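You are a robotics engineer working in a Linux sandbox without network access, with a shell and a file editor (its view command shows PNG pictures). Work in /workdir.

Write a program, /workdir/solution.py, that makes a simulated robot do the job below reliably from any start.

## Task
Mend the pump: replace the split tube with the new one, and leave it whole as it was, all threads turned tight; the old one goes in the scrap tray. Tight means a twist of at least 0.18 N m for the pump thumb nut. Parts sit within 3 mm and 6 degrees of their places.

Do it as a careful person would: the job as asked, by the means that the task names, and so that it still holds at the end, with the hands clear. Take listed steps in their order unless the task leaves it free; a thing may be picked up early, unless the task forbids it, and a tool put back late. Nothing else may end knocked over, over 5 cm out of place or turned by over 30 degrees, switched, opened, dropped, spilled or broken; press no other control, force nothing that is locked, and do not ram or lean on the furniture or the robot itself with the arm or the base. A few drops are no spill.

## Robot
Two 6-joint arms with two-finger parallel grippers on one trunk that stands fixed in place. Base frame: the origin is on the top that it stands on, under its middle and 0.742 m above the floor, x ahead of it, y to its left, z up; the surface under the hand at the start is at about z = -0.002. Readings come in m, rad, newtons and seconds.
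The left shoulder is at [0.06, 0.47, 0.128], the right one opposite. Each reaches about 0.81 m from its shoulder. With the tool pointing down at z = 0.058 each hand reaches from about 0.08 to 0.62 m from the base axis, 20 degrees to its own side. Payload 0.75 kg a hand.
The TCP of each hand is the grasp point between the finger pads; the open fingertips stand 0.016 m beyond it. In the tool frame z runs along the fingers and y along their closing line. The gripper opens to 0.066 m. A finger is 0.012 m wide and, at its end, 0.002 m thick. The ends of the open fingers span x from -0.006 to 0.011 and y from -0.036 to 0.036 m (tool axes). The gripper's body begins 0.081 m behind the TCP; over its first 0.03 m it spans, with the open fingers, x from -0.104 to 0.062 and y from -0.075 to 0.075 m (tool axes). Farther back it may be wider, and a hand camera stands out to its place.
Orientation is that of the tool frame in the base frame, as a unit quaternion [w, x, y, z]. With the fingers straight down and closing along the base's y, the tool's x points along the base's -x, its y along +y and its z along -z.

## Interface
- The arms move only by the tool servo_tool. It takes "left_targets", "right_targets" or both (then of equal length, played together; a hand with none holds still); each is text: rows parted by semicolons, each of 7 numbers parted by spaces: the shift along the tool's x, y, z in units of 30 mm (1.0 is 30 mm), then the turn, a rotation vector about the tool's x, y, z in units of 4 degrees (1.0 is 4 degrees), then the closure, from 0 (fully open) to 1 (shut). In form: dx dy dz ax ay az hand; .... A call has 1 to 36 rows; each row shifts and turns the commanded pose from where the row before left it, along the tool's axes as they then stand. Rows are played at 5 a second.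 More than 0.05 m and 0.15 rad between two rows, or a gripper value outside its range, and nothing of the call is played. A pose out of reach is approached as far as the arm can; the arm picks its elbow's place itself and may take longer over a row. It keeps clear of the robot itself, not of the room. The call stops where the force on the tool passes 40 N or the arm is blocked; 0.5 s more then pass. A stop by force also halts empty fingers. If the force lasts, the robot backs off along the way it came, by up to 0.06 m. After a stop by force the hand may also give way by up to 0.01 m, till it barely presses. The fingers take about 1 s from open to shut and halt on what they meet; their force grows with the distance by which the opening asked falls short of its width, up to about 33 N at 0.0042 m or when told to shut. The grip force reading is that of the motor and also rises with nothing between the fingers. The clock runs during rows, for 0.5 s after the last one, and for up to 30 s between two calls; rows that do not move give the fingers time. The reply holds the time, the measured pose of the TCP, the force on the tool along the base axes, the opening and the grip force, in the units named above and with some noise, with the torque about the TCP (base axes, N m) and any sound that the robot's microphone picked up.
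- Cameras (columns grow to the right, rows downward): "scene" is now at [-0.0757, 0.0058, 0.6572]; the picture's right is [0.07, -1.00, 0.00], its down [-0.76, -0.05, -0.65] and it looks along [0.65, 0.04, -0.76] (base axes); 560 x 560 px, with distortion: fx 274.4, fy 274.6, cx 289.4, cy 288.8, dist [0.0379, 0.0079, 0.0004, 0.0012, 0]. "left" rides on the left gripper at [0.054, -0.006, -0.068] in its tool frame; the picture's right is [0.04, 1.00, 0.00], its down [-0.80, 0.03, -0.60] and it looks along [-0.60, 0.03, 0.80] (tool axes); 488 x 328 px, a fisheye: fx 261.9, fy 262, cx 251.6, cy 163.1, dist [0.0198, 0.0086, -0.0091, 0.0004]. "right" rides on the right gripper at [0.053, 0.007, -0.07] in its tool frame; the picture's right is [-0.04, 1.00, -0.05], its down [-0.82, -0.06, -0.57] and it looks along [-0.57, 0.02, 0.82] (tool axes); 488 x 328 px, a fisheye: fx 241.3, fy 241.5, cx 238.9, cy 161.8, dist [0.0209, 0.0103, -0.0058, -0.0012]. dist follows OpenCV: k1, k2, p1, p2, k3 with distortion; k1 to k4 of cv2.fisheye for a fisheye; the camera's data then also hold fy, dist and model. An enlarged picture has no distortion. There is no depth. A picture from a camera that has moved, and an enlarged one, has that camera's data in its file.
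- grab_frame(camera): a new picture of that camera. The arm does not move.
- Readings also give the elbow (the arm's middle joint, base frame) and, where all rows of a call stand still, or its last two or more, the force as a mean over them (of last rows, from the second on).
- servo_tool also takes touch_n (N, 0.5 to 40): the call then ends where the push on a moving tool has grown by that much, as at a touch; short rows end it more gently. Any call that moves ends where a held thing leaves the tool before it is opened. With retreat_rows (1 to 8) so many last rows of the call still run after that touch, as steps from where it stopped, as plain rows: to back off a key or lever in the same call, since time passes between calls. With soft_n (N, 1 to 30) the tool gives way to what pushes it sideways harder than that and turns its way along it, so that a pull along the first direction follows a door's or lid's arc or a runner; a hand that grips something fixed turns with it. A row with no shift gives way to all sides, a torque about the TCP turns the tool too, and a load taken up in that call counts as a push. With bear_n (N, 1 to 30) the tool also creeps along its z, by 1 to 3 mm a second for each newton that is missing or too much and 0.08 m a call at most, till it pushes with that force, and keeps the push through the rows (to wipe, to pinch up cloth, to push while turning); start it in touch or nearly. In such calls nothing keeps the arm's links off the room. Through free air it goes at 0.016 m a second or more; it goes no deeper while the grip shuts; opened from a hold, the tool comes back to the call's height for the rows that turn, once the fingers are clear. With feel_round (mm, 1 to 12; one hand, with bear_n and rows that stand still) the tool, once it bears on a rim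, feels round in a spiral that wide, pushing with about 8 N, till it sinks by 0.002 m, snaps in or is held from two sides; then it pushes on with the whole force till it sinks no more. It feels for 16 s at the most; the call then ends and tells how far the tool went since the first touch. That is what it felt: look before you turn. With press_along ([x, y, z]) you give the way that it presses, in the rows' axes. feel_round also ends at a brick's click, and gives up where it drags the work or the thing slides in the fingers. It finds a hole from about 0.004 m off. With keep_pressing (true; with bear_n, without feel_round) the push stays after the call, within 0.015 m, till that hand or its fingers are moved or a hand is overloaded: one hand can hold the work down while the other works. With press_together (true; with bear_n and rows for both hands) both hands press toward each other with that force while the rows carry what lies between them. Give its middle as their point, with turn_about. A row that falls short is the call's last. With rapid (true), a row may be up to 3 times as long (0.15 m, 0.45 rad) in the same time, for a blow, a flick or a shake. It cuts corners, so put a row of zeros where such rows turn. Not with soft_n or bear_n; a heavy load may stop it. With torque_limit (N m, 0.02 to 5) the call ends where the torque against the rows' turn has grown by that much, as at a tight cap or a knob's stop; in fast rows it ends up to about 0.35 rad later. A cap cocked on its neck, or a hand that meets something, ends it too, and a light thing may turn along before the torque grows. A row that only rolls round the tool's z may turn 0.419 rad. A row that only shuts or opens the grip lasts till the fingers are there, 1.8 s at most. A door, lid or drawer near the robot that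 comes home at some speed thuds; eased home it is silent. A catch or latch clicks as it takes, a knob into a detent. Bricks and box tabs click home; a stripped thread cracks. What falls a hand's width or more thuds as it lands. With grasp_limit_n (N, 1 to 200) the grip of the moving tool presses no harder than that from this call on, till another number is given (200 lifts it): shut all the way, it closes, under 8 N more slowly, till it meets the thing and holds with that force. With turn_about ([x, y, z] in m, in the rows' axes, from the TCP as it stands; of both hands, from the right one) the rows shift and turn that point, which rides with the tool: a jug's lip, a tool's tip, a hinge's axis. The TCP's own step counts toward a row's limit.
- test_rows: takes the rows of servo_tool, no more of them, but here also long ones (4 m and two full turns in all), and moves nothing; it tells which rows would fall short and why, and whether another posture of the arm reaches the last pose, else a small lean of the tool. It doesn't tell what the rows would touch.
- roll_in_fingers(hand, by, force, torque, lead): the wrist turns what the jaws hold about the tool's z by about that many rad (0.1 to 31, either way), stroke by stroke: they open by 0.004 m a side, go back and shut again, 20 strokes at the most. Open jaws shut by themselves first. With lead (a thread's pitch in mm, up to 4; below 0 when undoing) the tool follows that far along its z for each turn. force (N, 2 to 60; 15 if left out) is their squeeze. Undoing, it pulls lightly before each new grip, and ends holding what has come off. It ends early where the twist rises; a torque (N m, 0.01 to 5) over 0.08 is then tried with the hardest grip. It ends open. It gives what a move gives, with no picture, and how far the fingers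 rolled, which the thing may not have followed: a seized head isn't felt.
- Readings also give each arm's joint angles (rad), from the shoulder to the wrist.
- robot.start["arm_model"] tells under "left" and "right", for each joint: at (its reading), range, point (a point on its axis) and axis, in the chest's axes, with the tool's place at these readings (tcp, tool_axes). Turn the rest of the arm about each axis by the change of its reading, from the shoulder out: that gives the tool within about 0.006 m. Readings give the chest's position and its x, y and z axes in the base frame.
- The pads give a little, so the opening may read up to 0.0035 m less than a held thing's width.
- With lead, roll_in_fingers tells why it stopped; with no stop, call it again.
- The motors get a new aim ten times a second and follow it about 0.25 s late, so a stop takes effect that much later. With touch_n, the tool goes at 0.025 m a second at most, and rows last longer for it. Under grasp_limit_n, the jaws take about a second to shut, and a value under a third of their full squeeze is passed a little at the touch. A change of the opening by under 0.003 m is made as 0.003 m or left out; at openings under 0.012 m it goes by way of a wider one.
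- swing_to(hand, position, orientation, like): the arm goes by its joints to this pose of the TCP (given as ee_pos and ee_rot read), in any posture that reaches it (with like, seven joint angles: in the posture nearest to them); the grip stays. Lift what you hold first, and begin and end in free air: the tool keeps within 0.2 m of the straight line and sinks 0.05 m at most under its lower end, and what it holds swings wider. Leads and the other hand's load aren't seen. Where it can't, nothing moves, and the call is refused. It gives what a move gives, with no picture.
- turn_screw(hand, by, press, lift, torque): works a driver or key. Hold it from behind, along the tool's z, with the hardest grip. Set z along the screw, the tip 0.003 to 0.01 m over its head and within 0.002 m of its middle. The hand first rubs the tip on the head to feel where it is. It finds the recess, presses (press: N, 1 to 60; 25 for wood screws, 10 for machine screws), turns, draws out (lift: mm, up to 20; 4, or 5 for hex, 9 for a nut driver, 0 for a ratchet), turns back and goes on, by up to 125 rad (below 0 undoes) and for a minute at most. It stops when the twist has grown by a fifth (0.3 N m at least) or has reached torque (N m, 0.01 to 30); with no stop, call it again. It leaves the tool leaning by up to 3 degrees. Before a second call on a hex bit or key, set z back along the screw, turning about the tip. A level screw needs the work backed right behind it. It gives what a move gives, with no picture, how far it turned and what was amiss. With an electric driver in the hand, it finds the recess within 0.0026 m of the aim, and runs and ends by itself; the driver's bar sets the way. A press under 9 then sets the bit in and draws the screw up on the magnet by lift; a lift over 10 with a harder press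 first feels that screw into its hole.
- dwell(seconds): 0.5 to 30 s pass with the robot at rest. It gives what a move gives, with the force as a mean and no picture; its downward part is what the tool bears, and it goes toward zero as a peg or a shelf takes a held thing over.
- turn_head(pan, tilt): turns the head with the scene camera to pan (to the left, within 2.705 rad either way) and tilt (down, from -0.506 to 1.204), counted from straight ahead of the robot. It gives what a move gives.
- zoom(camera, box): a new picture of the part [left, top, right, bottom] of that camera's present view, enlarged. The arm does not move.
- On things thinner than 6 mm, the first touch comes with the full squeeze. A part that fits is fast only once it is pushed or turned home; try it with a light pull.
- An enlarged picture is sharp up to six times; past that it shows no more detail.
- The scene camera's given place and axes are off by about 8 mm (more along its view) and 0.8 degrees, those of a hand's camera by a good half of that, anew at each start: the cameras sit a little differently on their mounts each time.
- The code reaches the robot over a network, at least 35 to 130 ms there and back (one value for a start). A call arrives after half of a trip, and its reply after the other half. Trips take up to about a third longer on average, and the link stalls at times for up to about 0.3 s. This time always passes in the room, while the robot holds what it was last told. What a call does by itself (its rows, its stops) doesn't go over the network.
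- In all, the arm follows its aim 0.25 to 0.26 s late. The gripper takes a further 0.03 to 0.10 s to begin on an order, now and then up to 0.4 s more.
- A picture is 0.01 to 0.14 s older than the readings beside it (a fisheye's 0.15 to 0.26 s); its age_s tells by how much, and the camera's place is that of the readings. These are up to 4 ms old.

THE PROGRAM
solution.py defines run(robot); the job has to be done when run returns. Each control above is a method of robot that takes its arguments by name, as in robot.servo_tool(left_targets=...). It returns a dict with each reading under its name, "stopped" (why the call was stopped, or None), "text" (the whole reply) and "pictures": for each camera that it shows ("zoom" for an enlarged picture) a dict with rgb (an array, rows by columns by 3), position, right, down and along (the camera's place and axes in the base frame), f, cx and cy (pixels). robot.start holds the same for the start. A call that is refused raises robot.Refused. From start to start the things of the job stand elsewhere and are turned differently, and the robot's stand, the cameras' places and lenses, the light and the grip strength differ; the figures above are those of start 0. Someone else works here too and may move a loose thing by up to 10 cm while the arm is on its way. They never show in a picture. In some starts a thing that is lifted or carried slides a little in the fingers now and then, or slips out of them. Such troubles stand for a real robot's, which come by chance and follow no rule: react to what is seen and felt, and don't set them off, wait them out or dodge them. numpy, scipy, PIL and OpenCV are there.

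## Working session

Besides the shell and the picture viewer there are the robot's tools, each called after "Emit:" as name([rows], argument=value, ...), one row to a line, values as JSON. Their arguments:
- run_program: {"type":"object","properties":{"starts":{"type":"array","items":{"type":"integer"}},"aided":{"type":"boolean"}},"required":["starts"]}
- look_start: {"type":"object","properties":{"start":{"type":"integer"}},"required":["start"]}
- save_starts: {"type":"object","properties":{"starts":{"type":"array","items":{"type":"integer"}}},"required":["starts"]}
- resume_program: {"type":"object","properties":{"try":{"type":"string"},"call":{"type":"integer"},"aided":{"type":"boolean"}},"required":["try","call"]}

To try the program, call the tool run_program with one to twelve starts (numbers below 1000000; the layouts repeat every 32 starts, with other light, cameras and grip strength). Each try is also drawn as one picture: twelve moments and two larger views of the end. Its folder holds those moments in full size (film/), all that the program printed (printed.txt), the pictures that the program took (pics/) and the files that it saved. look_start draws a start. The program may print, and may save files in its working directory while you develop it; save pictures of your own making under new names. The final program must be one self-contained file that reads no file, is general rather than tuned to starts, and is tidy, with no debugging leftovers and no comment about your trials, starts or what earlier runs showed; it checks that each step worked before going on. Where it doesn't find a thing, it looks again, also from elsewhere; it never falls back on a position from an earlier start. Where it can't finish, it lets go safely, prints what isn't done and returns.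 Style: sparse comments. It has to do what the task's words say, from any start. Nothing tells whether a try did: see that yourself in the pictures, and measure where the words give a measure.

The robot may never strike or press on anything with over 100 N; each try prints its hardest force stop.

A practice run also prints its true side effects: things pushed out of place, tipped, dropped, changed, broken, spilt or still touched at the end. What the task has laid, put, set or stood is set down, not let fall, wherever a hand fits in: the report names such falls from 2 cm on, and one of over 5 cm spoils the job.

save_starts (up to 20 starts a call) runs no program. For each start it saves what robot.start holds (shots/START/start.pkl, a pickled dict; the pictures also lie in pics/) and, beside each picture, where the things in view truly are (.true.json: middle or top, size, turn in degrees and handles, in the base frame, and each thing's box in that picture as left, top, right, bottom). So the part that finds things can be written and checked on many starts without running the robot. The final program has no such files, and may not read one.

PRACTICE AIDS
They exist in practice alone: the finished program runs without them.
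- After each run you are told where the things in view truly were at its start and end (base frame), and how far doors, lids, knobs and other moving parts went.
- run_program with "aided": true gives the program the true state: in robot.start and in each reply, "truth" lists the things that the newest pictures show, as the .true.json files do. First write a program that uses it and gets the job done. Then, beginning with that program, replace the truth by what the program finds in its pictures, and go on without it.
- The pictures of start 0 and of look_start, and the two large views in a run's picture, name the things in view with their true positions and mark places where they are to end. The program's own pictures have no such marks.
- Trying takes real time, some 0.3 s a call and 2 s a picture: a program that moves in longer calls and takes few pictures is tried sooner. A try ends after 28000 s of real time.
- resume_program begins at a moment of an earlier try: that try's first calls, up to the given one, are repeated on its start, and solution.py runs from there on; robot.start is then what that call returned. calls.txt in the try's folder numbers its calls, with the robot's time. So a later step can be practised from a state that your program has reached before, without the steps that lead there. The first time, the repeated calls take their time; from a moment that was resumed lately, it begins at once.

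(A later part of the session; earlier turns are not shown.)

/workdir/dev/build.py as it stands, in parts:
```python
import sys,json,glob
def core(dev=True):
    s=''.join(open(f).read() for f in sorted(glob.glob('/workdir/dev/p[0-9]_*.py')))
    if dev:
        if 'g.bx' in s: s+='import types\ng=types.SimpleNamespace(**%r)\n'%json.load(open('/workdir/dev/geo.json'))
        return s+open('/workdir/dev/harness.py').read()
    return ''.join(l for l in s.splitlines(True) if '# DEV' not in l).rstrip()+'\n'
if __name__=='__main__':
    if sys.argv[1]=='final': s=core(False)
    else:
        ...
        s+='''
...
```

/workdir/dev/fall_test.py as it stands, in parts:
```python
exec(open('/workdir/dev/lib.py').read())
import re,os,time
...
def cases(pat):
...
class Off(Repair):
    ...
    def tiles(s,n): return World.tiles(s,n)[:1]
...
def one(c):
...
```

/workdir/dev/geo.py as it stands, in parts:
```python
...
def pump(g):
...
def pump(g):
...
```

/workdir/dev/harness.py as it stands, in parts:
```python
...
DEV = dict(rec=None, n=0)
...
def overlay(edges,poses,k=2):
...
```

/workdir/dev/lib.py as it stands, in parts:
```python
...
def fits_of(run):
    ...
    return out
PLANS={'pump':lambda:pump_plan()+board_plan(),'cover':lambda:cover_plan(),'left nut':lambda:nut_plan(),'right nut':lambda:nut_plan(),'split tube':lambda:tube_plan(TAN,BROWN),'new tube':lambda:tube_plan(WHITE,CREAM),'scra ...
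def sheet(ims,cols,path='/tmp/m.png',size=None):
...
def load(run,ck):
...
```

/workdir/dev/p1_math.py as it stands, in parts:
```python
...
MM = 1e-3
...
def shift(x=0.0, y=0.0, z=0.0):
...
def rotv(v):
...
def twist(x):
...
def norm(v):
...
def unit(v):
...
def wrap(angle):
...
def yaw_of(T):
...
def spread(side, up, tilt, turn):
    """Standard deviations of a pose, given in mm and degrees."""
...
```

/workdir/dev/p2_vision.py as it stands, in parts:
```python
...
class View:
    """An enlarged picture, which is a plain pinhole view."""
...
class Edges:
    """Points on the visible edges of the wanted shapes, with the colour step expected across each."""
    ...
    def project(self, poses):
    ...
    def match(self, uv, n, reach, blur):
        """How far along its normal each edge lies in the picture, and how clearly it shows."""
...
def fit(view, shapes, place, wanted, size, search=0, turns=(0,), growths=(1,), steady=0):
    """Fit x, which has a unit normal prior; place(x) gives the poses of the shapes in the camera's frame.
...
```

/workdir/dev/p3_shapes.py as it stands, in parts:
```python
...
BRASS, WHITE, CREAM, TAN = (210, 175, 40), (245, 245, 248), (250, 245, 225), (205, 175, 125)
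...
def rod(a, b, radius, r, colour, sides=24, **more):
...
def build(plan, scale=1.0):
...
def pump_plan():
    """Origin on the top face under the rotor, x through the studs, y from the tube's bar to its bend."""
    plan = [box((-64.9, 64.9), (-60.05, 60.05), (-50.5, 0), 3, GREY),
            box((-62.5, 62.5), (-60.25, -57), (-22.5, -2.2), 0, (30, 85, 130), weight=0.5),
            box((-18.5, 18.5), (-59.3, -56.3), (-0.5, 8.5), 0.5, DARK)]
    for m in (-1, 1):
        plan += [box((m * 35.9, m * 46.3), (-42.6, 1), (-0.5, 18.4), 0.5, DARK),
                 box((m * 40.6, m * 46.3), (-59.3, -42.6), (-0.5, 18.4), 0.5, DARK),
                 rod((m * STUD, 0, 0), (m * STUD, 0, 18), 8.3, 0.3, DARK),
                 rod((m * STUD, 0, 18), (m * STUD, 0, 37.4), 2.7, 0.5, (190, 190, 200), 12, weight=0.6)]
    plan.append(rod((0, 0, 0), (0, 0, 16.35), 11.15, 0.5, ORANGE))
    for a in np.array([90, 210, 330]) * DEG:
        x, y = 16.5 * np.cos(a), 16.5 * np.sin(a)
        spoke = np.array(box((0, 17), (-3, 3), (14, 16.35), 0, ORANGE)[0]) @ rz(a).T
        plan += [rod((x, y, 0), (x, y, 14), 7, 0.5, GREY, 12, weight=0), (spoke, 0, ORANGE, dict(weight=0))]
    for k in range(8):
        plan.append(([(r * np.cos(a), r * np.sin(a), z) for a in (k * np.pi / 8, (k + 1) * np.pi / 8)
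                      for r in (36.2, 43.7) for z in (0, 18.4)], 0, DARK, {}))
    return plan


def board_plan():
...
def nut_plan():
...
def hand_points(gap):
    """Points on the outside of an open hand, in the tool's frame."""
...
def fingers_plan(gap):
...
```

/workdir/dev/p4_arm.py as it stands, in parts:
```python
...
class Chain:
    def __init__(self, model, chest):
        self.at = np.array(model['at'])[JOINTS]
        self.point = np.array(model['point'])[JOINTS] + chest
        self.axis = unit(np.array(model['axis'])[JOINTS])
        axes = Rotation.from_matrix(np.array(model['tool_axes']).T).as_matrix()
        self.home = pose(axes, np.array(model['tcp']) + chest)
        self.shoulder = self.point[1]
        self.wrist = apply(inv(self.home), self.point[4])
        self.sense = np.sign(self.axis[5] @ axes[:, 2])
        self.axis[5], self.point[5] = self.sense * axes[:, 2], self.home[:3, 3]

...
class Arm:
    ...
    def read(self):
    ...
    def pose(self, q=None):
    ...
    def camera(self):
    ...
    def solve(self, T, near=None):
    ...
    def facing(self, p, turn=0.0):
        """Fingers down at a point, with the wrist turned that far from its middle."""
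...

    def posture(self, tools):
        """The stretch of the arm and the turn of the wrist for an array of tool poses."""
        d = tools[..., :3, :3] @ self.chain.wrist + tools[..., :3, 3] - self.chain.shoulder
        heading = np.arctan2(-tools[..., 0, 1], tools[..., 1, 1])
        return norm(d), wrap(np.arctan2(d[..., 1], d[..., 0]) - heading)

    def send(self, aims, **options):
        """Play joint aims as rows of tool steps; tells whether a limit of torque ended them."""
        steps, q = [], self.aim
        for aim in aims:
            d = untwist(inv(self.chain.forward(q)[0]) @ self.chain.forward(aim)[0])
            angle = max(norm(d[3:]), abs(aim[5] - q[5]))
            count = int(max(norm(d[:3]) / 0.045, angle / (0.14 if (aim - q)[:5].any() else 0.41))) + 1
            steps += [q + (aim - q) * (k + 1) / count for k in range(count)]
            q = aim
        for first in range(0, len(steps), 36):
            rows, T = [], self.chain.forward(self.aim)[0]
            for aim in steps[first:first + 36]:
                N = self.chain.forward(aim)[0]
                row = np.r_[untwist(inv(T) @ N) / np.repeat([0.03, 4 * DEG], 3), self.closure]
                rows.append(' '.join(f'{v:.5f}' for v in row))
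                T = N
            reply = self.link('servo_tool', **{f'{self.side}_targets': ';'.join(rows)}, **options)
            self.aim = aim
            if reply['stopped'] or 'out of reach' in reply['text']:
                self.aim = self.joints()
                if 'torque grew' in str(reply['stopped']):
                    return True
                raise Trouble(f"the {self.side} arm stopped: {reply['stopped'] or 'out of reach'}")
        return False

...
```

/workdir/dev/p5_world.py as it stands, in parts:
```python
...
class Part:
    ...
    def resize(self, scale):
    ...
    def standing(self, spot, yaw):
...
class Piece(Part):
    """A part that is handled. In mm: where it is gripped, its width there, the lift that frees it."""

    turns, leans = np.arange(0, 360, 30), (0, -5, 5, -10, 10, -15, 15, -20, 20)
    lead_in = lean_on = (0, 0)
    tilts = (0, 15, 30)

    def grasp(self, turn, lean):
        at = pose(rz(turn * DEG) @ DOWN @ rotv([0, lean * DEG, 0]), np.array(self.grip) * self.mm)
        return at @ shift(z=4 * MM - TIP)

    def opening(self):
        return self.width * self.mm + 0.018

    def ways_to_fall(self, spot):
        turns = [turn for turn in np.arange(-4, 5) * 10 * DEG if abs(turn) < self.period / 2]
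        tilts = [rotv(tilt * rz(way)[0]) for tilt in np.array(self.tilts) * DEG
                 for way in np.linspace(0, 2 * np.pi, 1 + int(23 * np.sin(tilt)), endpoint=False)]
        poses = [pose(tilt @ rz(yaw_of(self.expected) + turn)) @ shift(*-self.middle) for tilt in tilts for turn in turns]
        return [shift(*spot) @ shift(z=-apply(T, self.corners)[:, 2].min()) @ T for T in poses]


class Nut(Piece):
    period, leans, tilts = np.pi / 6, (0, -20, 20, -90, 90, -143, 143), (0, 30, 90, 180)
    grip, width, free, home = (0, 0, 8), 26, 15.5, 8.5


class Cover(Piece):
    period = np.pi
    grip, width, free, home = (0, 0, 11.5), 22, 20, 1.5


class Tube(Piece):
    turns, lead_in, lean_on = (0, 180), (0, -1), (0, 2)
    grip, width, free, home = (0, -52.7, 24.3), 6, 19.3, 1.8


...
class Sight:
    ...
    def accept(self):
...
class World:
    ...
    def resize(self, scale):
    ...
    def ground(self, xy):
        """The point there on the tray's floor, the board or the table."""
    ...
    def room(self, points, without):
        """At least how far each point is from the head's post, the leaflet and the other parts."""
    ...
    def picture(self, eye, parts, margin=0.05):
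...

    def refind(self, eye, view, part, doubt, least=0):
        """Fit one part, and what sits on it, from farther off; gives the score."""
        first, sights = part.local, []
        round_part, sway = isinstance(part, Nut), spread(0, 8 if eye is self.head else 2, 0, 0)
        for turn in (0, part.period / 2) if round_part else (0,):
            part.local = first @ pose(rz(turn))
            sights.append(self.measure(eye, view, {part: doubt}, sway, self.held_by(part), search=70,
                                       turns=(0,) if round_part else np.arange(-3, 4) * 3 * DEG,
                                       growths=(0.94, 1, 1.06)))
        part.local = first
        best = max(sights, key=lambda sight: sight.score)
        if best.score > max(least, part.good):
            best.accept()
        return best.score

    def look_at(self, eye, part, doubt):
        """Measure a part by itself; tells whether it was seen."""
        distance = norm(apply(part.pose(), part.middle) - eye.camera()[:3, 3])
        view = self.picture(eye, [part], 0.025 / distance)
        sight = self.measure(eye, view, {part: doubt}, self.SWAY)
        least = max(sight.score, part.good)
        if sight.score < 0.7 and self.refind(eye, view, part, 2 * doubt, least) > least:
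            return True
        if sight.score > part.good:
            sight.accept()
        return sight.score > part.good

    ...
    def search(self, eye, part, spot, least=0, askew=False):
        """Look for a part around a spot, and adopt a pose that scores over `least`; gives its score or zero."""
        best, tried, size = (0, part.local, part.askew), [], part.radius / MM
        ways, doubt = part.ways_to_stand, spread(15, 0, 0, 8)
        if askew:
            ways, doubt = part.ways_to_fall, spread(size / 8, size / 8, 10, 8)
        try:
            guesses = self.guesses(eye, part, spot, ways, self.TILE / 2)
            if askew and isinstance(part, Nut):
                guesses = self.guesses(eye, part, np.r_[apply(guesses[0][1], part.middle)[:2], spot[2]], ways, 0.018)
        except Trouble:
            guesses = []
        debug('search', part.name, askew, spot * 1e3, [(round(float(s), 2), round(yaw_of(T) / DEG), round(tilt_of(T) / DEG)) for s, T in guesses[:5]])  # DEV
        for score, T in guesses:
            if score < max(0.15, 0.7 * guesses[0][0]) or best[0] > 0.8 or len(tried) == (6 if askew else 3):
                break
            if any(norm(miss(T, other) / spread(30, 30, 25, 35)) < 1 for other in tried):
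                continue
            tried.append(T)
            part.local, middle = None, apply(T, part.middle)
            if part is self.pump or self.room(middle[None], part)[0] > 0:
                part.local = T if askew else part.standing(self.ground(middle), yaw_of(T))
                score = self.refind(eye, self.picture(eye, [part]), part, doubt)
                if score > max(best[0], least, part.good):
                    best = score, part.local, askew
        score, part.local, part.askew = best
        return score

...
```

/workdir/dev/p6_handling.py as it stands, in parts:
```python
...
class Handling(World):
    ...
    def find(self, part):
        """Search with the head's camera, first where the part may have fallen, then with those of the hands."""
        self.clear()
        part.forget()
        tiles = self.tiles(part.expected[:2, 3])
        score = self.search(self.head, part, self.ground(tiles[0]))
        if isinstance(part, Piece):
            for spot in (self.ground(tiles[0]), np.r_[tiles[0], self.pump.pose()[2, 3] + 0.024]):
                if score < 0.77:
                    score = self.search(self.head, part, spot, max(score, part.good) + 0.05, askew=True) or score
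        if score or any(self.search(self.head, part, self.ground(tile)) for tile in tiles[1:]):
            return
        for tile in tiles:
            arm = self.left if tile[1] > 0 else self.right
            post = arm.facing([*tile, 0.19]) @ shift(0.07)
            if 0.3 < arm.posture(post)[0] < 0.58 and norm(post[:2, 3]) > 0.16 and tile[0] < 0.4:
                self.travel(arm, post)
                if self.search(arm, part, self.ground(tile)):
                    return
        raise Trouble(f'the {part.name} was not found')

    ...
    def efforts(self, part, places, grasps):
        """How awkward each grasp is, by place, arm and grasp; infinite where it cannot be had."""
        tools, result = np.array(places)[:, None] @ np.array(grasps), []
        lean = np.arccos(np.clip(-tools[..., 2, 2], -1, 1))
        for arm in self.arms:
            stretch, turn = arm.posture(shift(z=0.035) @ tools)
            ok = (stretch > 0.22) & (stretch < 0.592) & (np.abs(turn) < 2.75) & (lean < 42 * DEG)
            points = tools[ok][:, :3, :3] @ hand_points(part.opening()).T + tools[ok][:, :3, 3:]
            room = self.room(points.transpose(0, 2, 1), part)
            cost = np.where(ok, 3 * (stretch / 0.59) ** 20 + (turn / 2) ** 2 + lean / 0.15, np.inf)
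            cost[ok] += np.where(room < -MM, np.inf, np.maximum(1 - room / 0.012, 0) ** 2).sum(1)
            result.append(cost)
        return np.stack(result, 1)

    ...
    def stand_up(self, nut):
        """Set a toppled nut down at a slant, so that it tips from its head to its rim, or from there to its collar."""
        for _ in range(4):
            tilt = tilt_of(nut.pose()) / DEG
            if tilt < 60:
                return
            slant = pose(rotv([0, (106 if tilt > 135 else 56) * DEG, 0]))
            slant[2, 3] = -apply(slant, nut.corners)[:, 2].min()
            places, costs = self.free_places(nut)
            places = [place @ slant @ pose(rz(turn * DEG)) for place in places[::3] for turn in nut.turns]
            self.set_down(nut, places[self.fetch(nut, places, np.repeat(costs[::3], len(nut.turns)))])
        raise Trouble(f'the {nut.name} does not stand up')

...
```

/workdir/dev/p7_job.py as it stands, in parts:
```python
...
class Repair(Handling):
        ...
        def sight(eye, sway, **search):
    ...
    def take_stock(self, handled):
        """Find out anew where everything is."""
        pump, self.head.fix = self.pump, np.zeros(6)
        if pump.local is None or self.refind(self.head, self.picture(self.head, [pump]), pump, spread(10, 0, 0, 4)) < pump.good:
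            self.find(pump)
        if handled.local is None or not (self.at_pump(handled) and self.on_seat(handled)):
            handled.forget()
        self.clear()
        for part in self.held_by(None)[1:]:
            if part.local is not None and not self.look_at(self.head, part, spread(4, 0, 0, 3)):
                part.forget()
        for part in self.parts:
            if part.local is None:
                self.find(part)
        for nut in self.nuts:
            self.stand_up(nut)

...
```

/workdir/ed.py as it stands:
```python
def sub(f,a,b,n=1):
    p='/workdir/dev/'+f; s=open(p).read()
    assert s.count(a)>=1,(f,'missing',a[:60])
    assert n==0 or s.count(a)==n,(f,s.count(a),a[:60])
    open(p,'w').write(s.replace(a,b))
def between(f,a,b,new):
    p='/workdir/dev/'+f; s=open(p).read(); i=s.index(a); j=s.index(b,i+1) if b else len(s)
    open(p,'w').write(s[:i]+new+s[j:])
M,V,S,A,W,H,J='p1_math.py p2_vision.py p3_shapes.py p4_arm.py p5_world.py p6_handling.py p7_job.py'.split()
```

View /tmp/m.png

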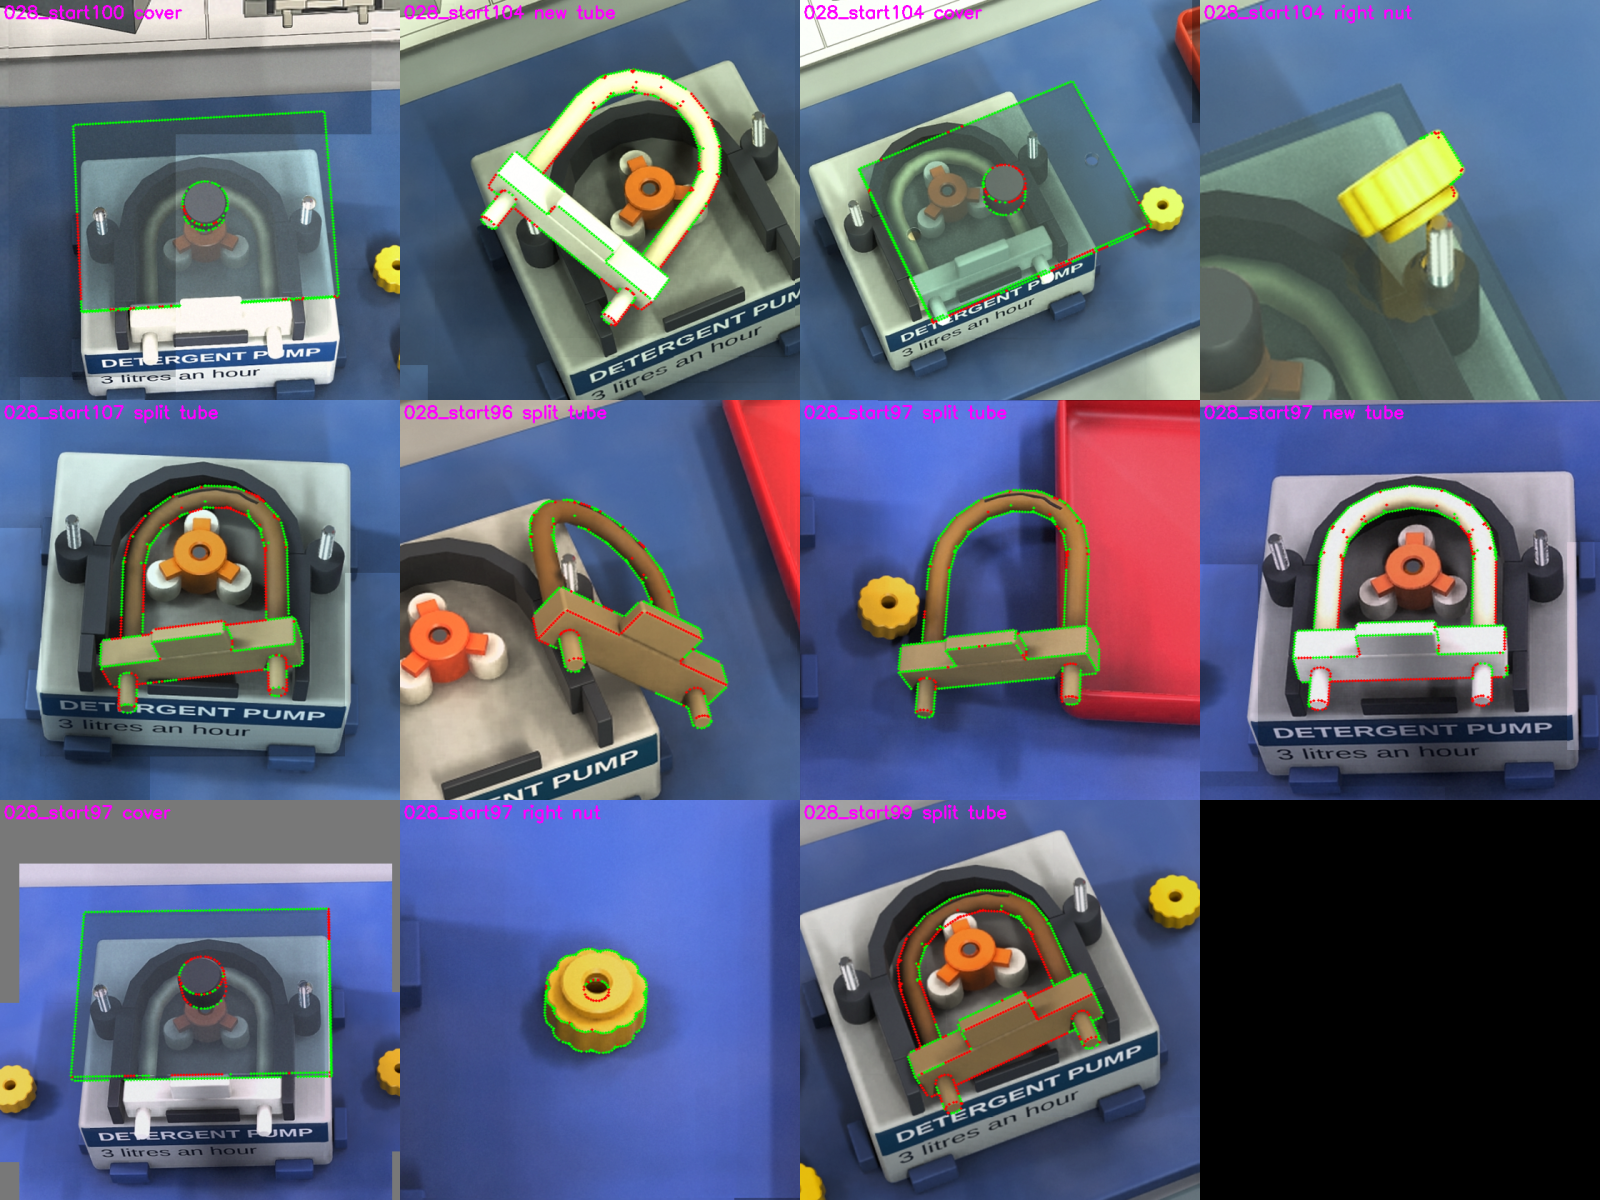

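```bash
cd /workdir && python3 - <<'E'
import pickle,numpy as np
L=[x for x in pickle.load(open('/workdir/runs/028_start104/log.pkl','rb')) if x[0]!='fit']
print(L[0][2]['arm_model']['left']['range'])
for i,(n,k,r) in enumerate(L):
    if n=='servo_tool' and 'out of reach' in r['text']:
        s='left' if 'left_targets' in k else 'right'; print(i,r[s+'_joint angles'],[l for l in r['text'].split('\n') if 'out of reach' in l][0][:200])
E
cat > /tmp/e.py <<'E'
from ed import *
sub(W,"(0, -20, 20, -90, 90, -143, 143), (0, 30, 90, 180)","(0, -20, 20, -55, 55, -90, 90, -143, 143), (0, 30, 60, 90, 150, 180)")
sub(W,'''    def refind(self, eye, view, part, doubt, least=0):
        """Fit one part, and what sits on it, from farther off; gives the score."""''','''    def refind(self, eye, view, part, doubt, least=0):
        """Fit one part, and what sits on it, from farther off; gives the score, or zero if the fit is not adopted."""''')
sub(W,'''        if best.score > max(least, part.good):
            best.accept()
        return best.score
''','''        if best.score <= (least or part.good):
            return 0
        best.accept()
        return best.score
''')
sub(W,'''        least = max(sight.score, part.good)
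        if sight.score < 0.7 and self.refind(eye, view, part, 2 * doubt, least) > least:''','''        if sight.score < 0.7 and self.refind(eye, view, part, 2 * doubt, max(sight.score, part.good)):''')
sub(J,"or self.refind(self.head, self.picture(self.head, [pump]), pump, spread(10, 0, 0, 4)) < pump.good:","or not self.refind(self.head, self.picture(self.head, [pump]), pump, spread(10, 0, 0, 4)):")
between(W,"            if part is self.pump or self.room(middle","        score, part.local, part.askew = best",'''            sightline = middle + np.outer(np.arange(30), unit(eye.camera()[:3, 3] - middle)) * 4 * MM
            if part is self.pump or self.room(sightline, part).min() > 0:
                part.local = T if askew else part.standing(self.ground(middle), yaw_of(T))
                score = self.refind(eye, self.picture(eye, [part]), part, doubt, max(best[0], least))
                if score:
                    best = score, part.local, askew
''')
between(H,"        score = self.search(self.head, part, self.ground(tiles[0]))","        for tile in tiles:\n            arm = self.left",'''        score = self.search(self.head, part, self.ground(tiles[0]))
        if isinstance(part, Nut) or isinstance(part, Piece) and score < 0.75:
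            for spot in (self.ground(tiles[0]), np.r_[tiles[0], self.pump.pose()[2, 3] + part.perch * part.mm]):
                score = self.search(self.head, part, spot, max(score + 0.02, 0.4), askew=True) or score
        for tile in tiles[1:]:
            if score < part.good:
                score = self.search(self.head, part, self.ground(tile)) or score
        if score:
            return
''')
sub(W,"grip, width, free, home = (0, 0, 8), 26, 15.5, 8.5","grip, width, free, home, perch = (0, 0, 8), 26, 15.5, 8.5, 23.5")
sub(W,"grip, width, free, home = (0, 0, 11.5), 22, 20, 1.5","grip, width, free, home, perch = (0, 0, 11.5), 22, 20, 1.5, 19")
sub(W,"grip, width, free, home = (0, -52.7, 24.3), 6, 19.3, 1.8","grip, width, free, home, perch = (0, -52.7, 24.3), 6, 19.3, 1.8, 5")
sub(H,"            if tilt < 60:","            if tilt < 45:")
E
PYTHONPATH=. python3 /tmp/e.py; export OMP_NUM_THREADS=1; time python3 dev/fall_test.py 028 all
```

```text
[[-3.05433, 3.05433], [-1.81514, 1.22173], [0.0, 0.0], [0.03491, 3.10669], [-3.05433, 3.05433], [-1.8326, 2.19911], [-3.05433, 3.05433]]
659 [0.857, 0.534, 0.0, 1.246, 0.667, 1.107, -3.058] left hand out of reach, approached as far as the arm can: row 26 (row 26: joint 6 at its end (1 is at the shoulder); short by 0.01 m and 0.087 rad)
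702 [0.733, 0.897, 0.0, 0.546, 0.475, 2.185, -0.81] right hand out of reach, approached as far as the arm can: row 11 (row 11: joint 5 at its end (1 is at the shoulder); short by 0.004 m and 0.017 rad)
0 100 cover: False err [1. 1. 4.] yaw -94/-94 tilt 0/0 scores [0.82] cpu 0
1 100 split tube: False err [-1.  1.  5.] yaw -94/-94 tilt 0/0 scores [0.91] cpu 1
2 100 new tube: False err [ 0. -2.  5.] yaw 103/103 tilt 0/0 scores [0.83] cpu 1
3 100 cover: True err [ 0. -0.  5.] yaw -94/-94 tilt 24/23 scores [0.84, 0.06] cpu 4
4 104 cover: False err [ 3. -1.  6.] yaw -73/-73 tilt 0/0 scores [0.8] cpu 0
5 104 split tube: True err [-1.  3.  7.] yaw -170/-170 tilt 0/0 scores [0.51, 0.51, 0.45, 0.06] cpu 5
6 104 new tube: True err [-8.  5.  9.] yaw -132/-133 tilt 30/27 scores [0.44, 0.37, 0.35, 0.25] cpu 5
7 104 cover: True err [1. 0. 4.] yaw -74/-75 tilt 7/7 scores [0.8, 0.46, 0.37, 0.33] cpu 4
8 104 left nut: False err [ 3. -1.  6.] yaw 126/-159 tilt 0/0 scores [0.8, 0.79, 0.78, 0.78] cpu 10
9 104 right nut: True err [-0.  0.  5.] yaw 108/-89 tilt 55/57 scores [0.82, 0.8] cpu 9
10 107 cover: False err [6. 0. 5.] yaw -97/-97 tilt 0/0 scores [0.82] cpu 0
11 107 split tube: NOT FOUND scores [0.3, 0.21, 0.21, 0.19] cpu 6
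12 96 cover: False err [8. 1. 5.] yaw -77/-77 tilt 0/0 scores [0.99] cpu 0
13 96 split tube: True err [  7.   2. -12.] yaw -97/-97 tilt 44/44 scores [0.77, 0.26, 0.24, 0.19] cpu 6
14 97 cover: True err [-4.  2.  2.] yaw -96/-96 tilt 0/0 scores [0.92] cpu 4
15 97 split tube: True err [-3.  2.  1.] yaw -104/-104 tilt 22/23 scores [0.88, 0.84, 0.81, 0.29] cpu 6
16 97 new tube: NOT FOUND scores [0.3, 0.27, 0.27, 0.19] cpu 6
17 97 cover: True err [-4.  2.  1.] yaw -96/-97 tilt 8/7 scores [0.94] cpu 4
18 97 left nut: False err [-0.  2.  4.] yaw 71/26 tilt 0/0 scores [0.92, 0.91, 0.91, 0.91] cpu 10
19 97 right nut: False err [-0.  2.  4.] yaw 153/18 tilt 0/180 scores [0.89, 0.85, 0.85, 0.84] cpu 10
20 99 cover: True err [ 5. -3.  3.] yaw -83/-82 tilt 0/0 scores [0.9, 0.53] cpu 3
21 99 split tube: True err [ 5. -3.  3.] yaw -83/-82 tilt 12/12 scores [0.49, 0.19, 0.17, 0.17] cpu 5
real	0m52.016s
user	1m40.280s
sys	0m0.807s
```

```bash
cd /workdir && cat > /tmp/a.py <<'E'
exec(open('/workdir/dev/lib.py').read())
import collections
def patch(c): return [([(36*np.cos(a),36*np.sin(a) if 0<=a<=np.pi else -56,z) for a in np.r_[-1e-6,np.linspace(0,np.pi,9),np.pi+1e-6] for z in (-1,0.05)],0,(c,c,c+3),dict(weight=0))] if c else []
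R=collections.defaultdict(list)
for run in ['025_start64','025_start66','025_start68','025_start74','025_start77','025_start79','024_start46','024_start42']:
    F=[f for f in fits_of(run) if 'pump' in f['scores'] and f['eye']!='scene' and len(f['scores'])==2]
    by=collections.defaultdict(list)
    for f in F: by[list(f['scores'])[1].replace('left ','').replace('right ','')].append(f)
    for k,fs in by.items():
        for f in fs[::max(1,len(fs)//5)]:
            v=View(f['pic']); name=list(f['scores'])[1]; row=[]
            for c in (0,160,120):
                sh=[build(PLANS[n]()+(patch(c) if n=='pump' else []),1 if n=='scrap tray' else f['scale']) for n in f['names']]+[build(fingers_plan(g)) for g in f['gaps']]
                i=f['names'].index(name); e=Edges(v,sh,f['poses'],[0,i]); off,seen=e.match(*e.project(f['poses']),2.5,.7); e.found=seen*(abs(off)<1.6)
                row+=[e.score([0]),e.score([i]),(e.w*e.found)[e.shape==i].sum()/1000]
            R[k].append(row)
np.set_printoptions(precision=2)
for k,v in R.items(): print(k,len(v),np.mean(v,0),'min',np.min(v,0))
E
python3 /tmp/a.py
```

```text
nut 48 [0.69 0.81 0.1  0.7  0.81 0.1  0.7  0.81 0.1 ] min [0.41 0.72 0.06 0.42 0.72 0.06 0.43 0.72 0.06]
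cover 47 [0.74 0.88 0.18 0.75 0.88 0.18 0.76 0.88 0.18] min [0.56 0.7  0.09 0.57 0.7  0.09 0.57 0.7  0.09]
split tube 48 [0.7  0.79 0.23 0.73 0.82 0.24 0.74 0.76 0.22] min [0.5  0.69 0.19 0.54 0.67 0.21 0.55 0.65 0.19]
new tube 48 [0.65 0.7  0.18 0.68 0.79 0.22 0.69 0.78 0.23] min [0.56 0.21 0.07 0.58 0.22 0.07 0.6  0.23 0.08]
```

```bash
cd /workdir && cat > /tmp/e.py <<'E'
from ed import *
sub(S,'''    for k in range(8):
        plan.append(([(r''','''    bed = [(36, -56), (-36, -56)] + [(36 * np.cos(a), 36 * np.sin(a)) for a in np.arange(9) * np.pi / 8]
    plan.append(([(x, y, z) for x, y in bed for z in (-1, 0.05)], 0, (150, 150, 153), dict(weight=0)))
    for k in range(8):
        plan.append(([(r''')
sub(W,"grip, width, free, home, perch = (0, 0, 8), 26, 15.5, 8.5, 23.5","grip, width, free, home = (0, 0, 8), 26, 15.5, 8.5")
sub(W,"grip, width, free, home, perch = (0, 0, 11.5), 22, 20, 1.5, 19","grip, width, free, home = (0, 0, 11.5), 22, 20, 1.5")
sub(W,"grip, width, free, home, perch = (0, -52.7, 24.3), 6, 19.3, 1.8, 5","grip, width, free, home = (0, -52.7, 24.3), 6, 19.3, 1.8")
sub(W,"    tilts = (0, 15, 30)\n","    tilts, perches = (0, 15, 30), (23.5,)\n")
sub(W,"turns, lead_in, lean_on = (0, 180), (0, -1), (0, 2)","turns, lead_in, lean_on, perches = (0, 180), (0, -1), (0, 2), (5, 20)")
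sub(H,'''            for spot in (self.ground(tiles[0]), np.r_[tiles[0], self.pump.pose()[2, 3] + part.perch * part.mm]):
''','''            on_pump = [np.r_[tiles[0], self.pump.pose()[2, 3] + perch * part.mm] for perch in part.perches]
            for spot in [self.ground(tiles[0])] + on_pump:
''')
E
PYTHONPATH=. python3 /tmp/e.py; export OMP_NUM_THREADS=1; python3 dev/fall_test.py 028 5 6 11 13 16 21; cat > /tmp/a.py <<'E'
import sys; sys.argv=['x']; __name__='y'
exec(open('/workdir/dev/fall_test.py').read())
def debug(*a): pass
C=[c for c in cases('028') if c[4]]; ims=[]
for k in (19,18,5):
    one(C[k]); A=sorted(DEV['all'],key=lambda a:-a[0])
    for flip in (0,1) if k>5 else (0,):
        B=[a for a in A if (a[2][a[1].shape[0]][2,2]>0)==flip]
        if B: print(k,flip,B[0][0]); im=overlay(*B[0][1:]); ims.append(cv2.resize(im[360:760,360:760] if k>5 else im,(400,400)))
sheet(ims,len(ims))
E
python3 /tmp/a.py
```

```text
5 104 split tube: True err [-1.  3.  7.] yaw -170/-170 tilt 0/0 scores [0.51, 0.51, 0.45, 0.19] cpu 8
6 104 new tube: True err [-8.  5.  9.] yaw -132/-133 tilt 30/27 scores [0.44, 0.37, 0.35, 0.34] cpu 9
11 107 split tube: True err [ 3. -0. 15.] yaw -95/-95 tilt 15/15 scores [0.51, 0.3, 0.26, 0.21] cpu 9
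13 96 split tube: True err [  7.   2. -12.] yaw -97/-97 tilt 44/44 scores [0.77, 0.26, 0.24, 0.24] cpu 9
16 97 new tube: True err [-5.  2.  4.] yaw -96/-96 tilt 2/3 scores [0.66, 0.39, 0.3, 0.27] cpu 8
21 99 split tube: True err [ 5. -3.  3.] yaw -83/-82 tilt 12/12 scores [0.49, 0.47, 0.25, 0.19] cpu 8
19 0 0.8876312920793246
19 1 0.8290071219668859
18 0 0.9154924474022531
18 1 0.2503044377200353
5 0 0.5115105093690215
```

View /tmp/m.png

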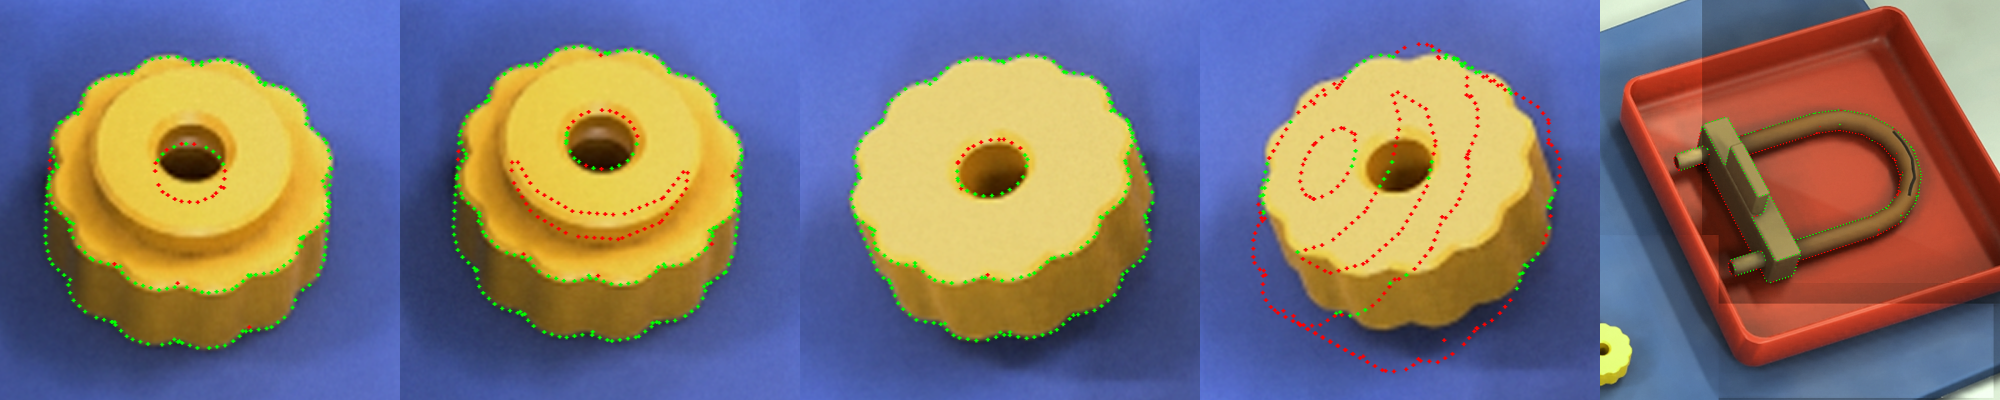

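```bash
cd /workdir && cat > /tmp/e.py <<'E'
from ed import *
sub(A,"        self.shoulder = self.point[1]\n","        self.shoulder, self.lengths = self.point[1], norm(np.diff(self.point[[1, 2, 4]], axis=0))\n")
between(A,"    def posture(","    def send(",'''    def posture(self, tools):
        """The stretch of the arm, and the turn and the bend of the wrist, for an array of tool poses."""
        d = tools[..., :3, :3] @ self.chain.wrist + tools[..., :3, 3] - self.chain.shoulder
        stretch, (upper, fore) = norm(d), self.chain.lengths
        fold = np.arccos(np.clip((stretch ** 2 + fore ** 2 - upper ** 2) / (2 * stretch * fore), -1, 1))
        slope = (np.arcsin(d[..., 2] / stretch) - fold)[..., None]
        forearm = np.cos(slope) * unit(d * [1, 1, 0]) + np.sin(slope) * [0, 0, 1]
        x, y, z = np.einsum('...ij,...i->j...', tools[..., :3, :3], forearm)
        return stretch, np.arctan2(y, -x), np.arctan2(np.hypot(x, y), z)

''')
between(H,"        for arm in self.arms:\n            stretch, turn","        return np.stack(result, 1)",'''        hand, board = hand_points(part.opening()), self.ground(self.pump.pose()[:3, 3])[2]
        for arm in self.arms:
            stretch, turn, bend = arm.posture(shift(z=0.035) @ tools)
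            ok = (stretch > 0.22) & (stretch < 0.592) & (np.abs(turn) < 2.8) & (bend > 0.3) & (bend < 2.1) & (lean < 0.87)
            points = (tools[ok][:, :3, :3] @ hand.T + tools[ok][:, :3, 3:]).transpose(0, 2, 1)
            room = np.minimum(self.room(points, part), np.where(hand[:, 2] < -0.01, points[..., 2] - board, 1))
            cost = np.where(ok, 3 * (stretch / 0.59) ** 20 + (turn / 2) ** 2 + lean / 0.15, np.inf)
            cost[ok] += np.where(room < -MM, np.inf, np.maximum(1 - room / 0.012, 0) ** 2).sum(1)
            result.append(cost)
''')
sub(W,"(0, -20, 20, -55, 55, -90, 90, -143, 143)","(0, -20, 20, -65, 65, -90, 90, -143, 143)")
sub(H,"(106 if tilt > 135 else 56)","(106 if tilt > 135 else 49)")
sub(W,"turns, lead_in, lean_on, perches = (0, 180), (0, -1), (0, 2), (5, 20)","turns, lead_in, lean_on, perches, good = (0, 180), (0, -1), (0, 2), (5, 22), 0.46")
E
PYTHONPATH=. python3 /tmp/e.py; export OMP_NUM_THREADS=1; cat > /tmp/a.py <<'E'
import sys; sys.argv=['x']; __name__='y'
exec(open('/workdir/dev/fall_test.py').read())
def debug(*a): pass
w=load('028_start97','s0'); rng=np.random.default_rng(0); E=[]
for k in range(300):
    a=w.arms[k%2]; T=a.facing([rng.uniform(.15,.35),rng.uniform(-.2,.2),.06],rng.uniform(-2.7,2.7))@pose(rotv([*rng.uniform(-.55,.55,2),0])); s,t,b=a.posture(T)
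    if .22<s<.592 and .3<b<2.1 and abs(t)<2.8: q=a.solve(T)+a.offsets; E.append([wrap(q[5]*a.chain.sense-t),q[4]-b])
np.set_printoptions(precision=3); print(len(E),np.abs(E).max(0),np.median(np.abs(E),0),w.left.chain.lengths)
C=[c for c in cases('028') if c[4]]
for k,flip in ((19,1),(18,0),(8,0)):
    one(C[k]); A=sorted(DEV['all'],key=lambda a:-a[0]); _,e,poses=[a for a in A if (a[2][a[1].shape[0]][2,2]>0)==flip][0]; T=poses[e.shape[0]]; sc=load(C[k][0],'s0').scale
    def sco(cr,ch,hr):
        plan=nut_plan()[:3]+[rod((0,0,ch),(0,0,4),cr,0,BRASS,16,weight=.3),rod((0,0,ch-.1),(0,0,13.5),hr,0,(170,140,50),12)]
        return fit(e.view,[build(plan,sc),build(board_plan(),sc)],lambda x:[T@twist(x*spread(1,1,2,2)),poses[0]@shift(z=-.01)],[0],6)[1].score()
    print(k,'hole',np.array([sco(9.5,0,h) for h in (2.6,2.8,3,3.2)]))
    if flip: print('r',np.array([sco(r,0,2.9) for r in (9,9.25,9.5,9.75,10)]),'h',np.array([sco(9.5,h,2.9) for h in (-.5,0,.5,1)]))
E
python3 /tmp/a.py
```

```text
Traceback (most recent call last):
  File "/tmp/a.py", line 6, in <module>
    a=w.arms[k%2]; T=a.facing([rng.uniform(.15,.35),rng.uniform(-.2,.2),.06],rng.uniform(-2.7,2.7))@pose(rotv([*rng.uniform(-.55,.55,2),0])); s,t,b=a.posture(T)
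                                                                                                                                                    ~~~~~~~~~^^^
  File "<string>", line 563, in posture
AttributeError: 'Chain' object has no attribute 'lengths'
```

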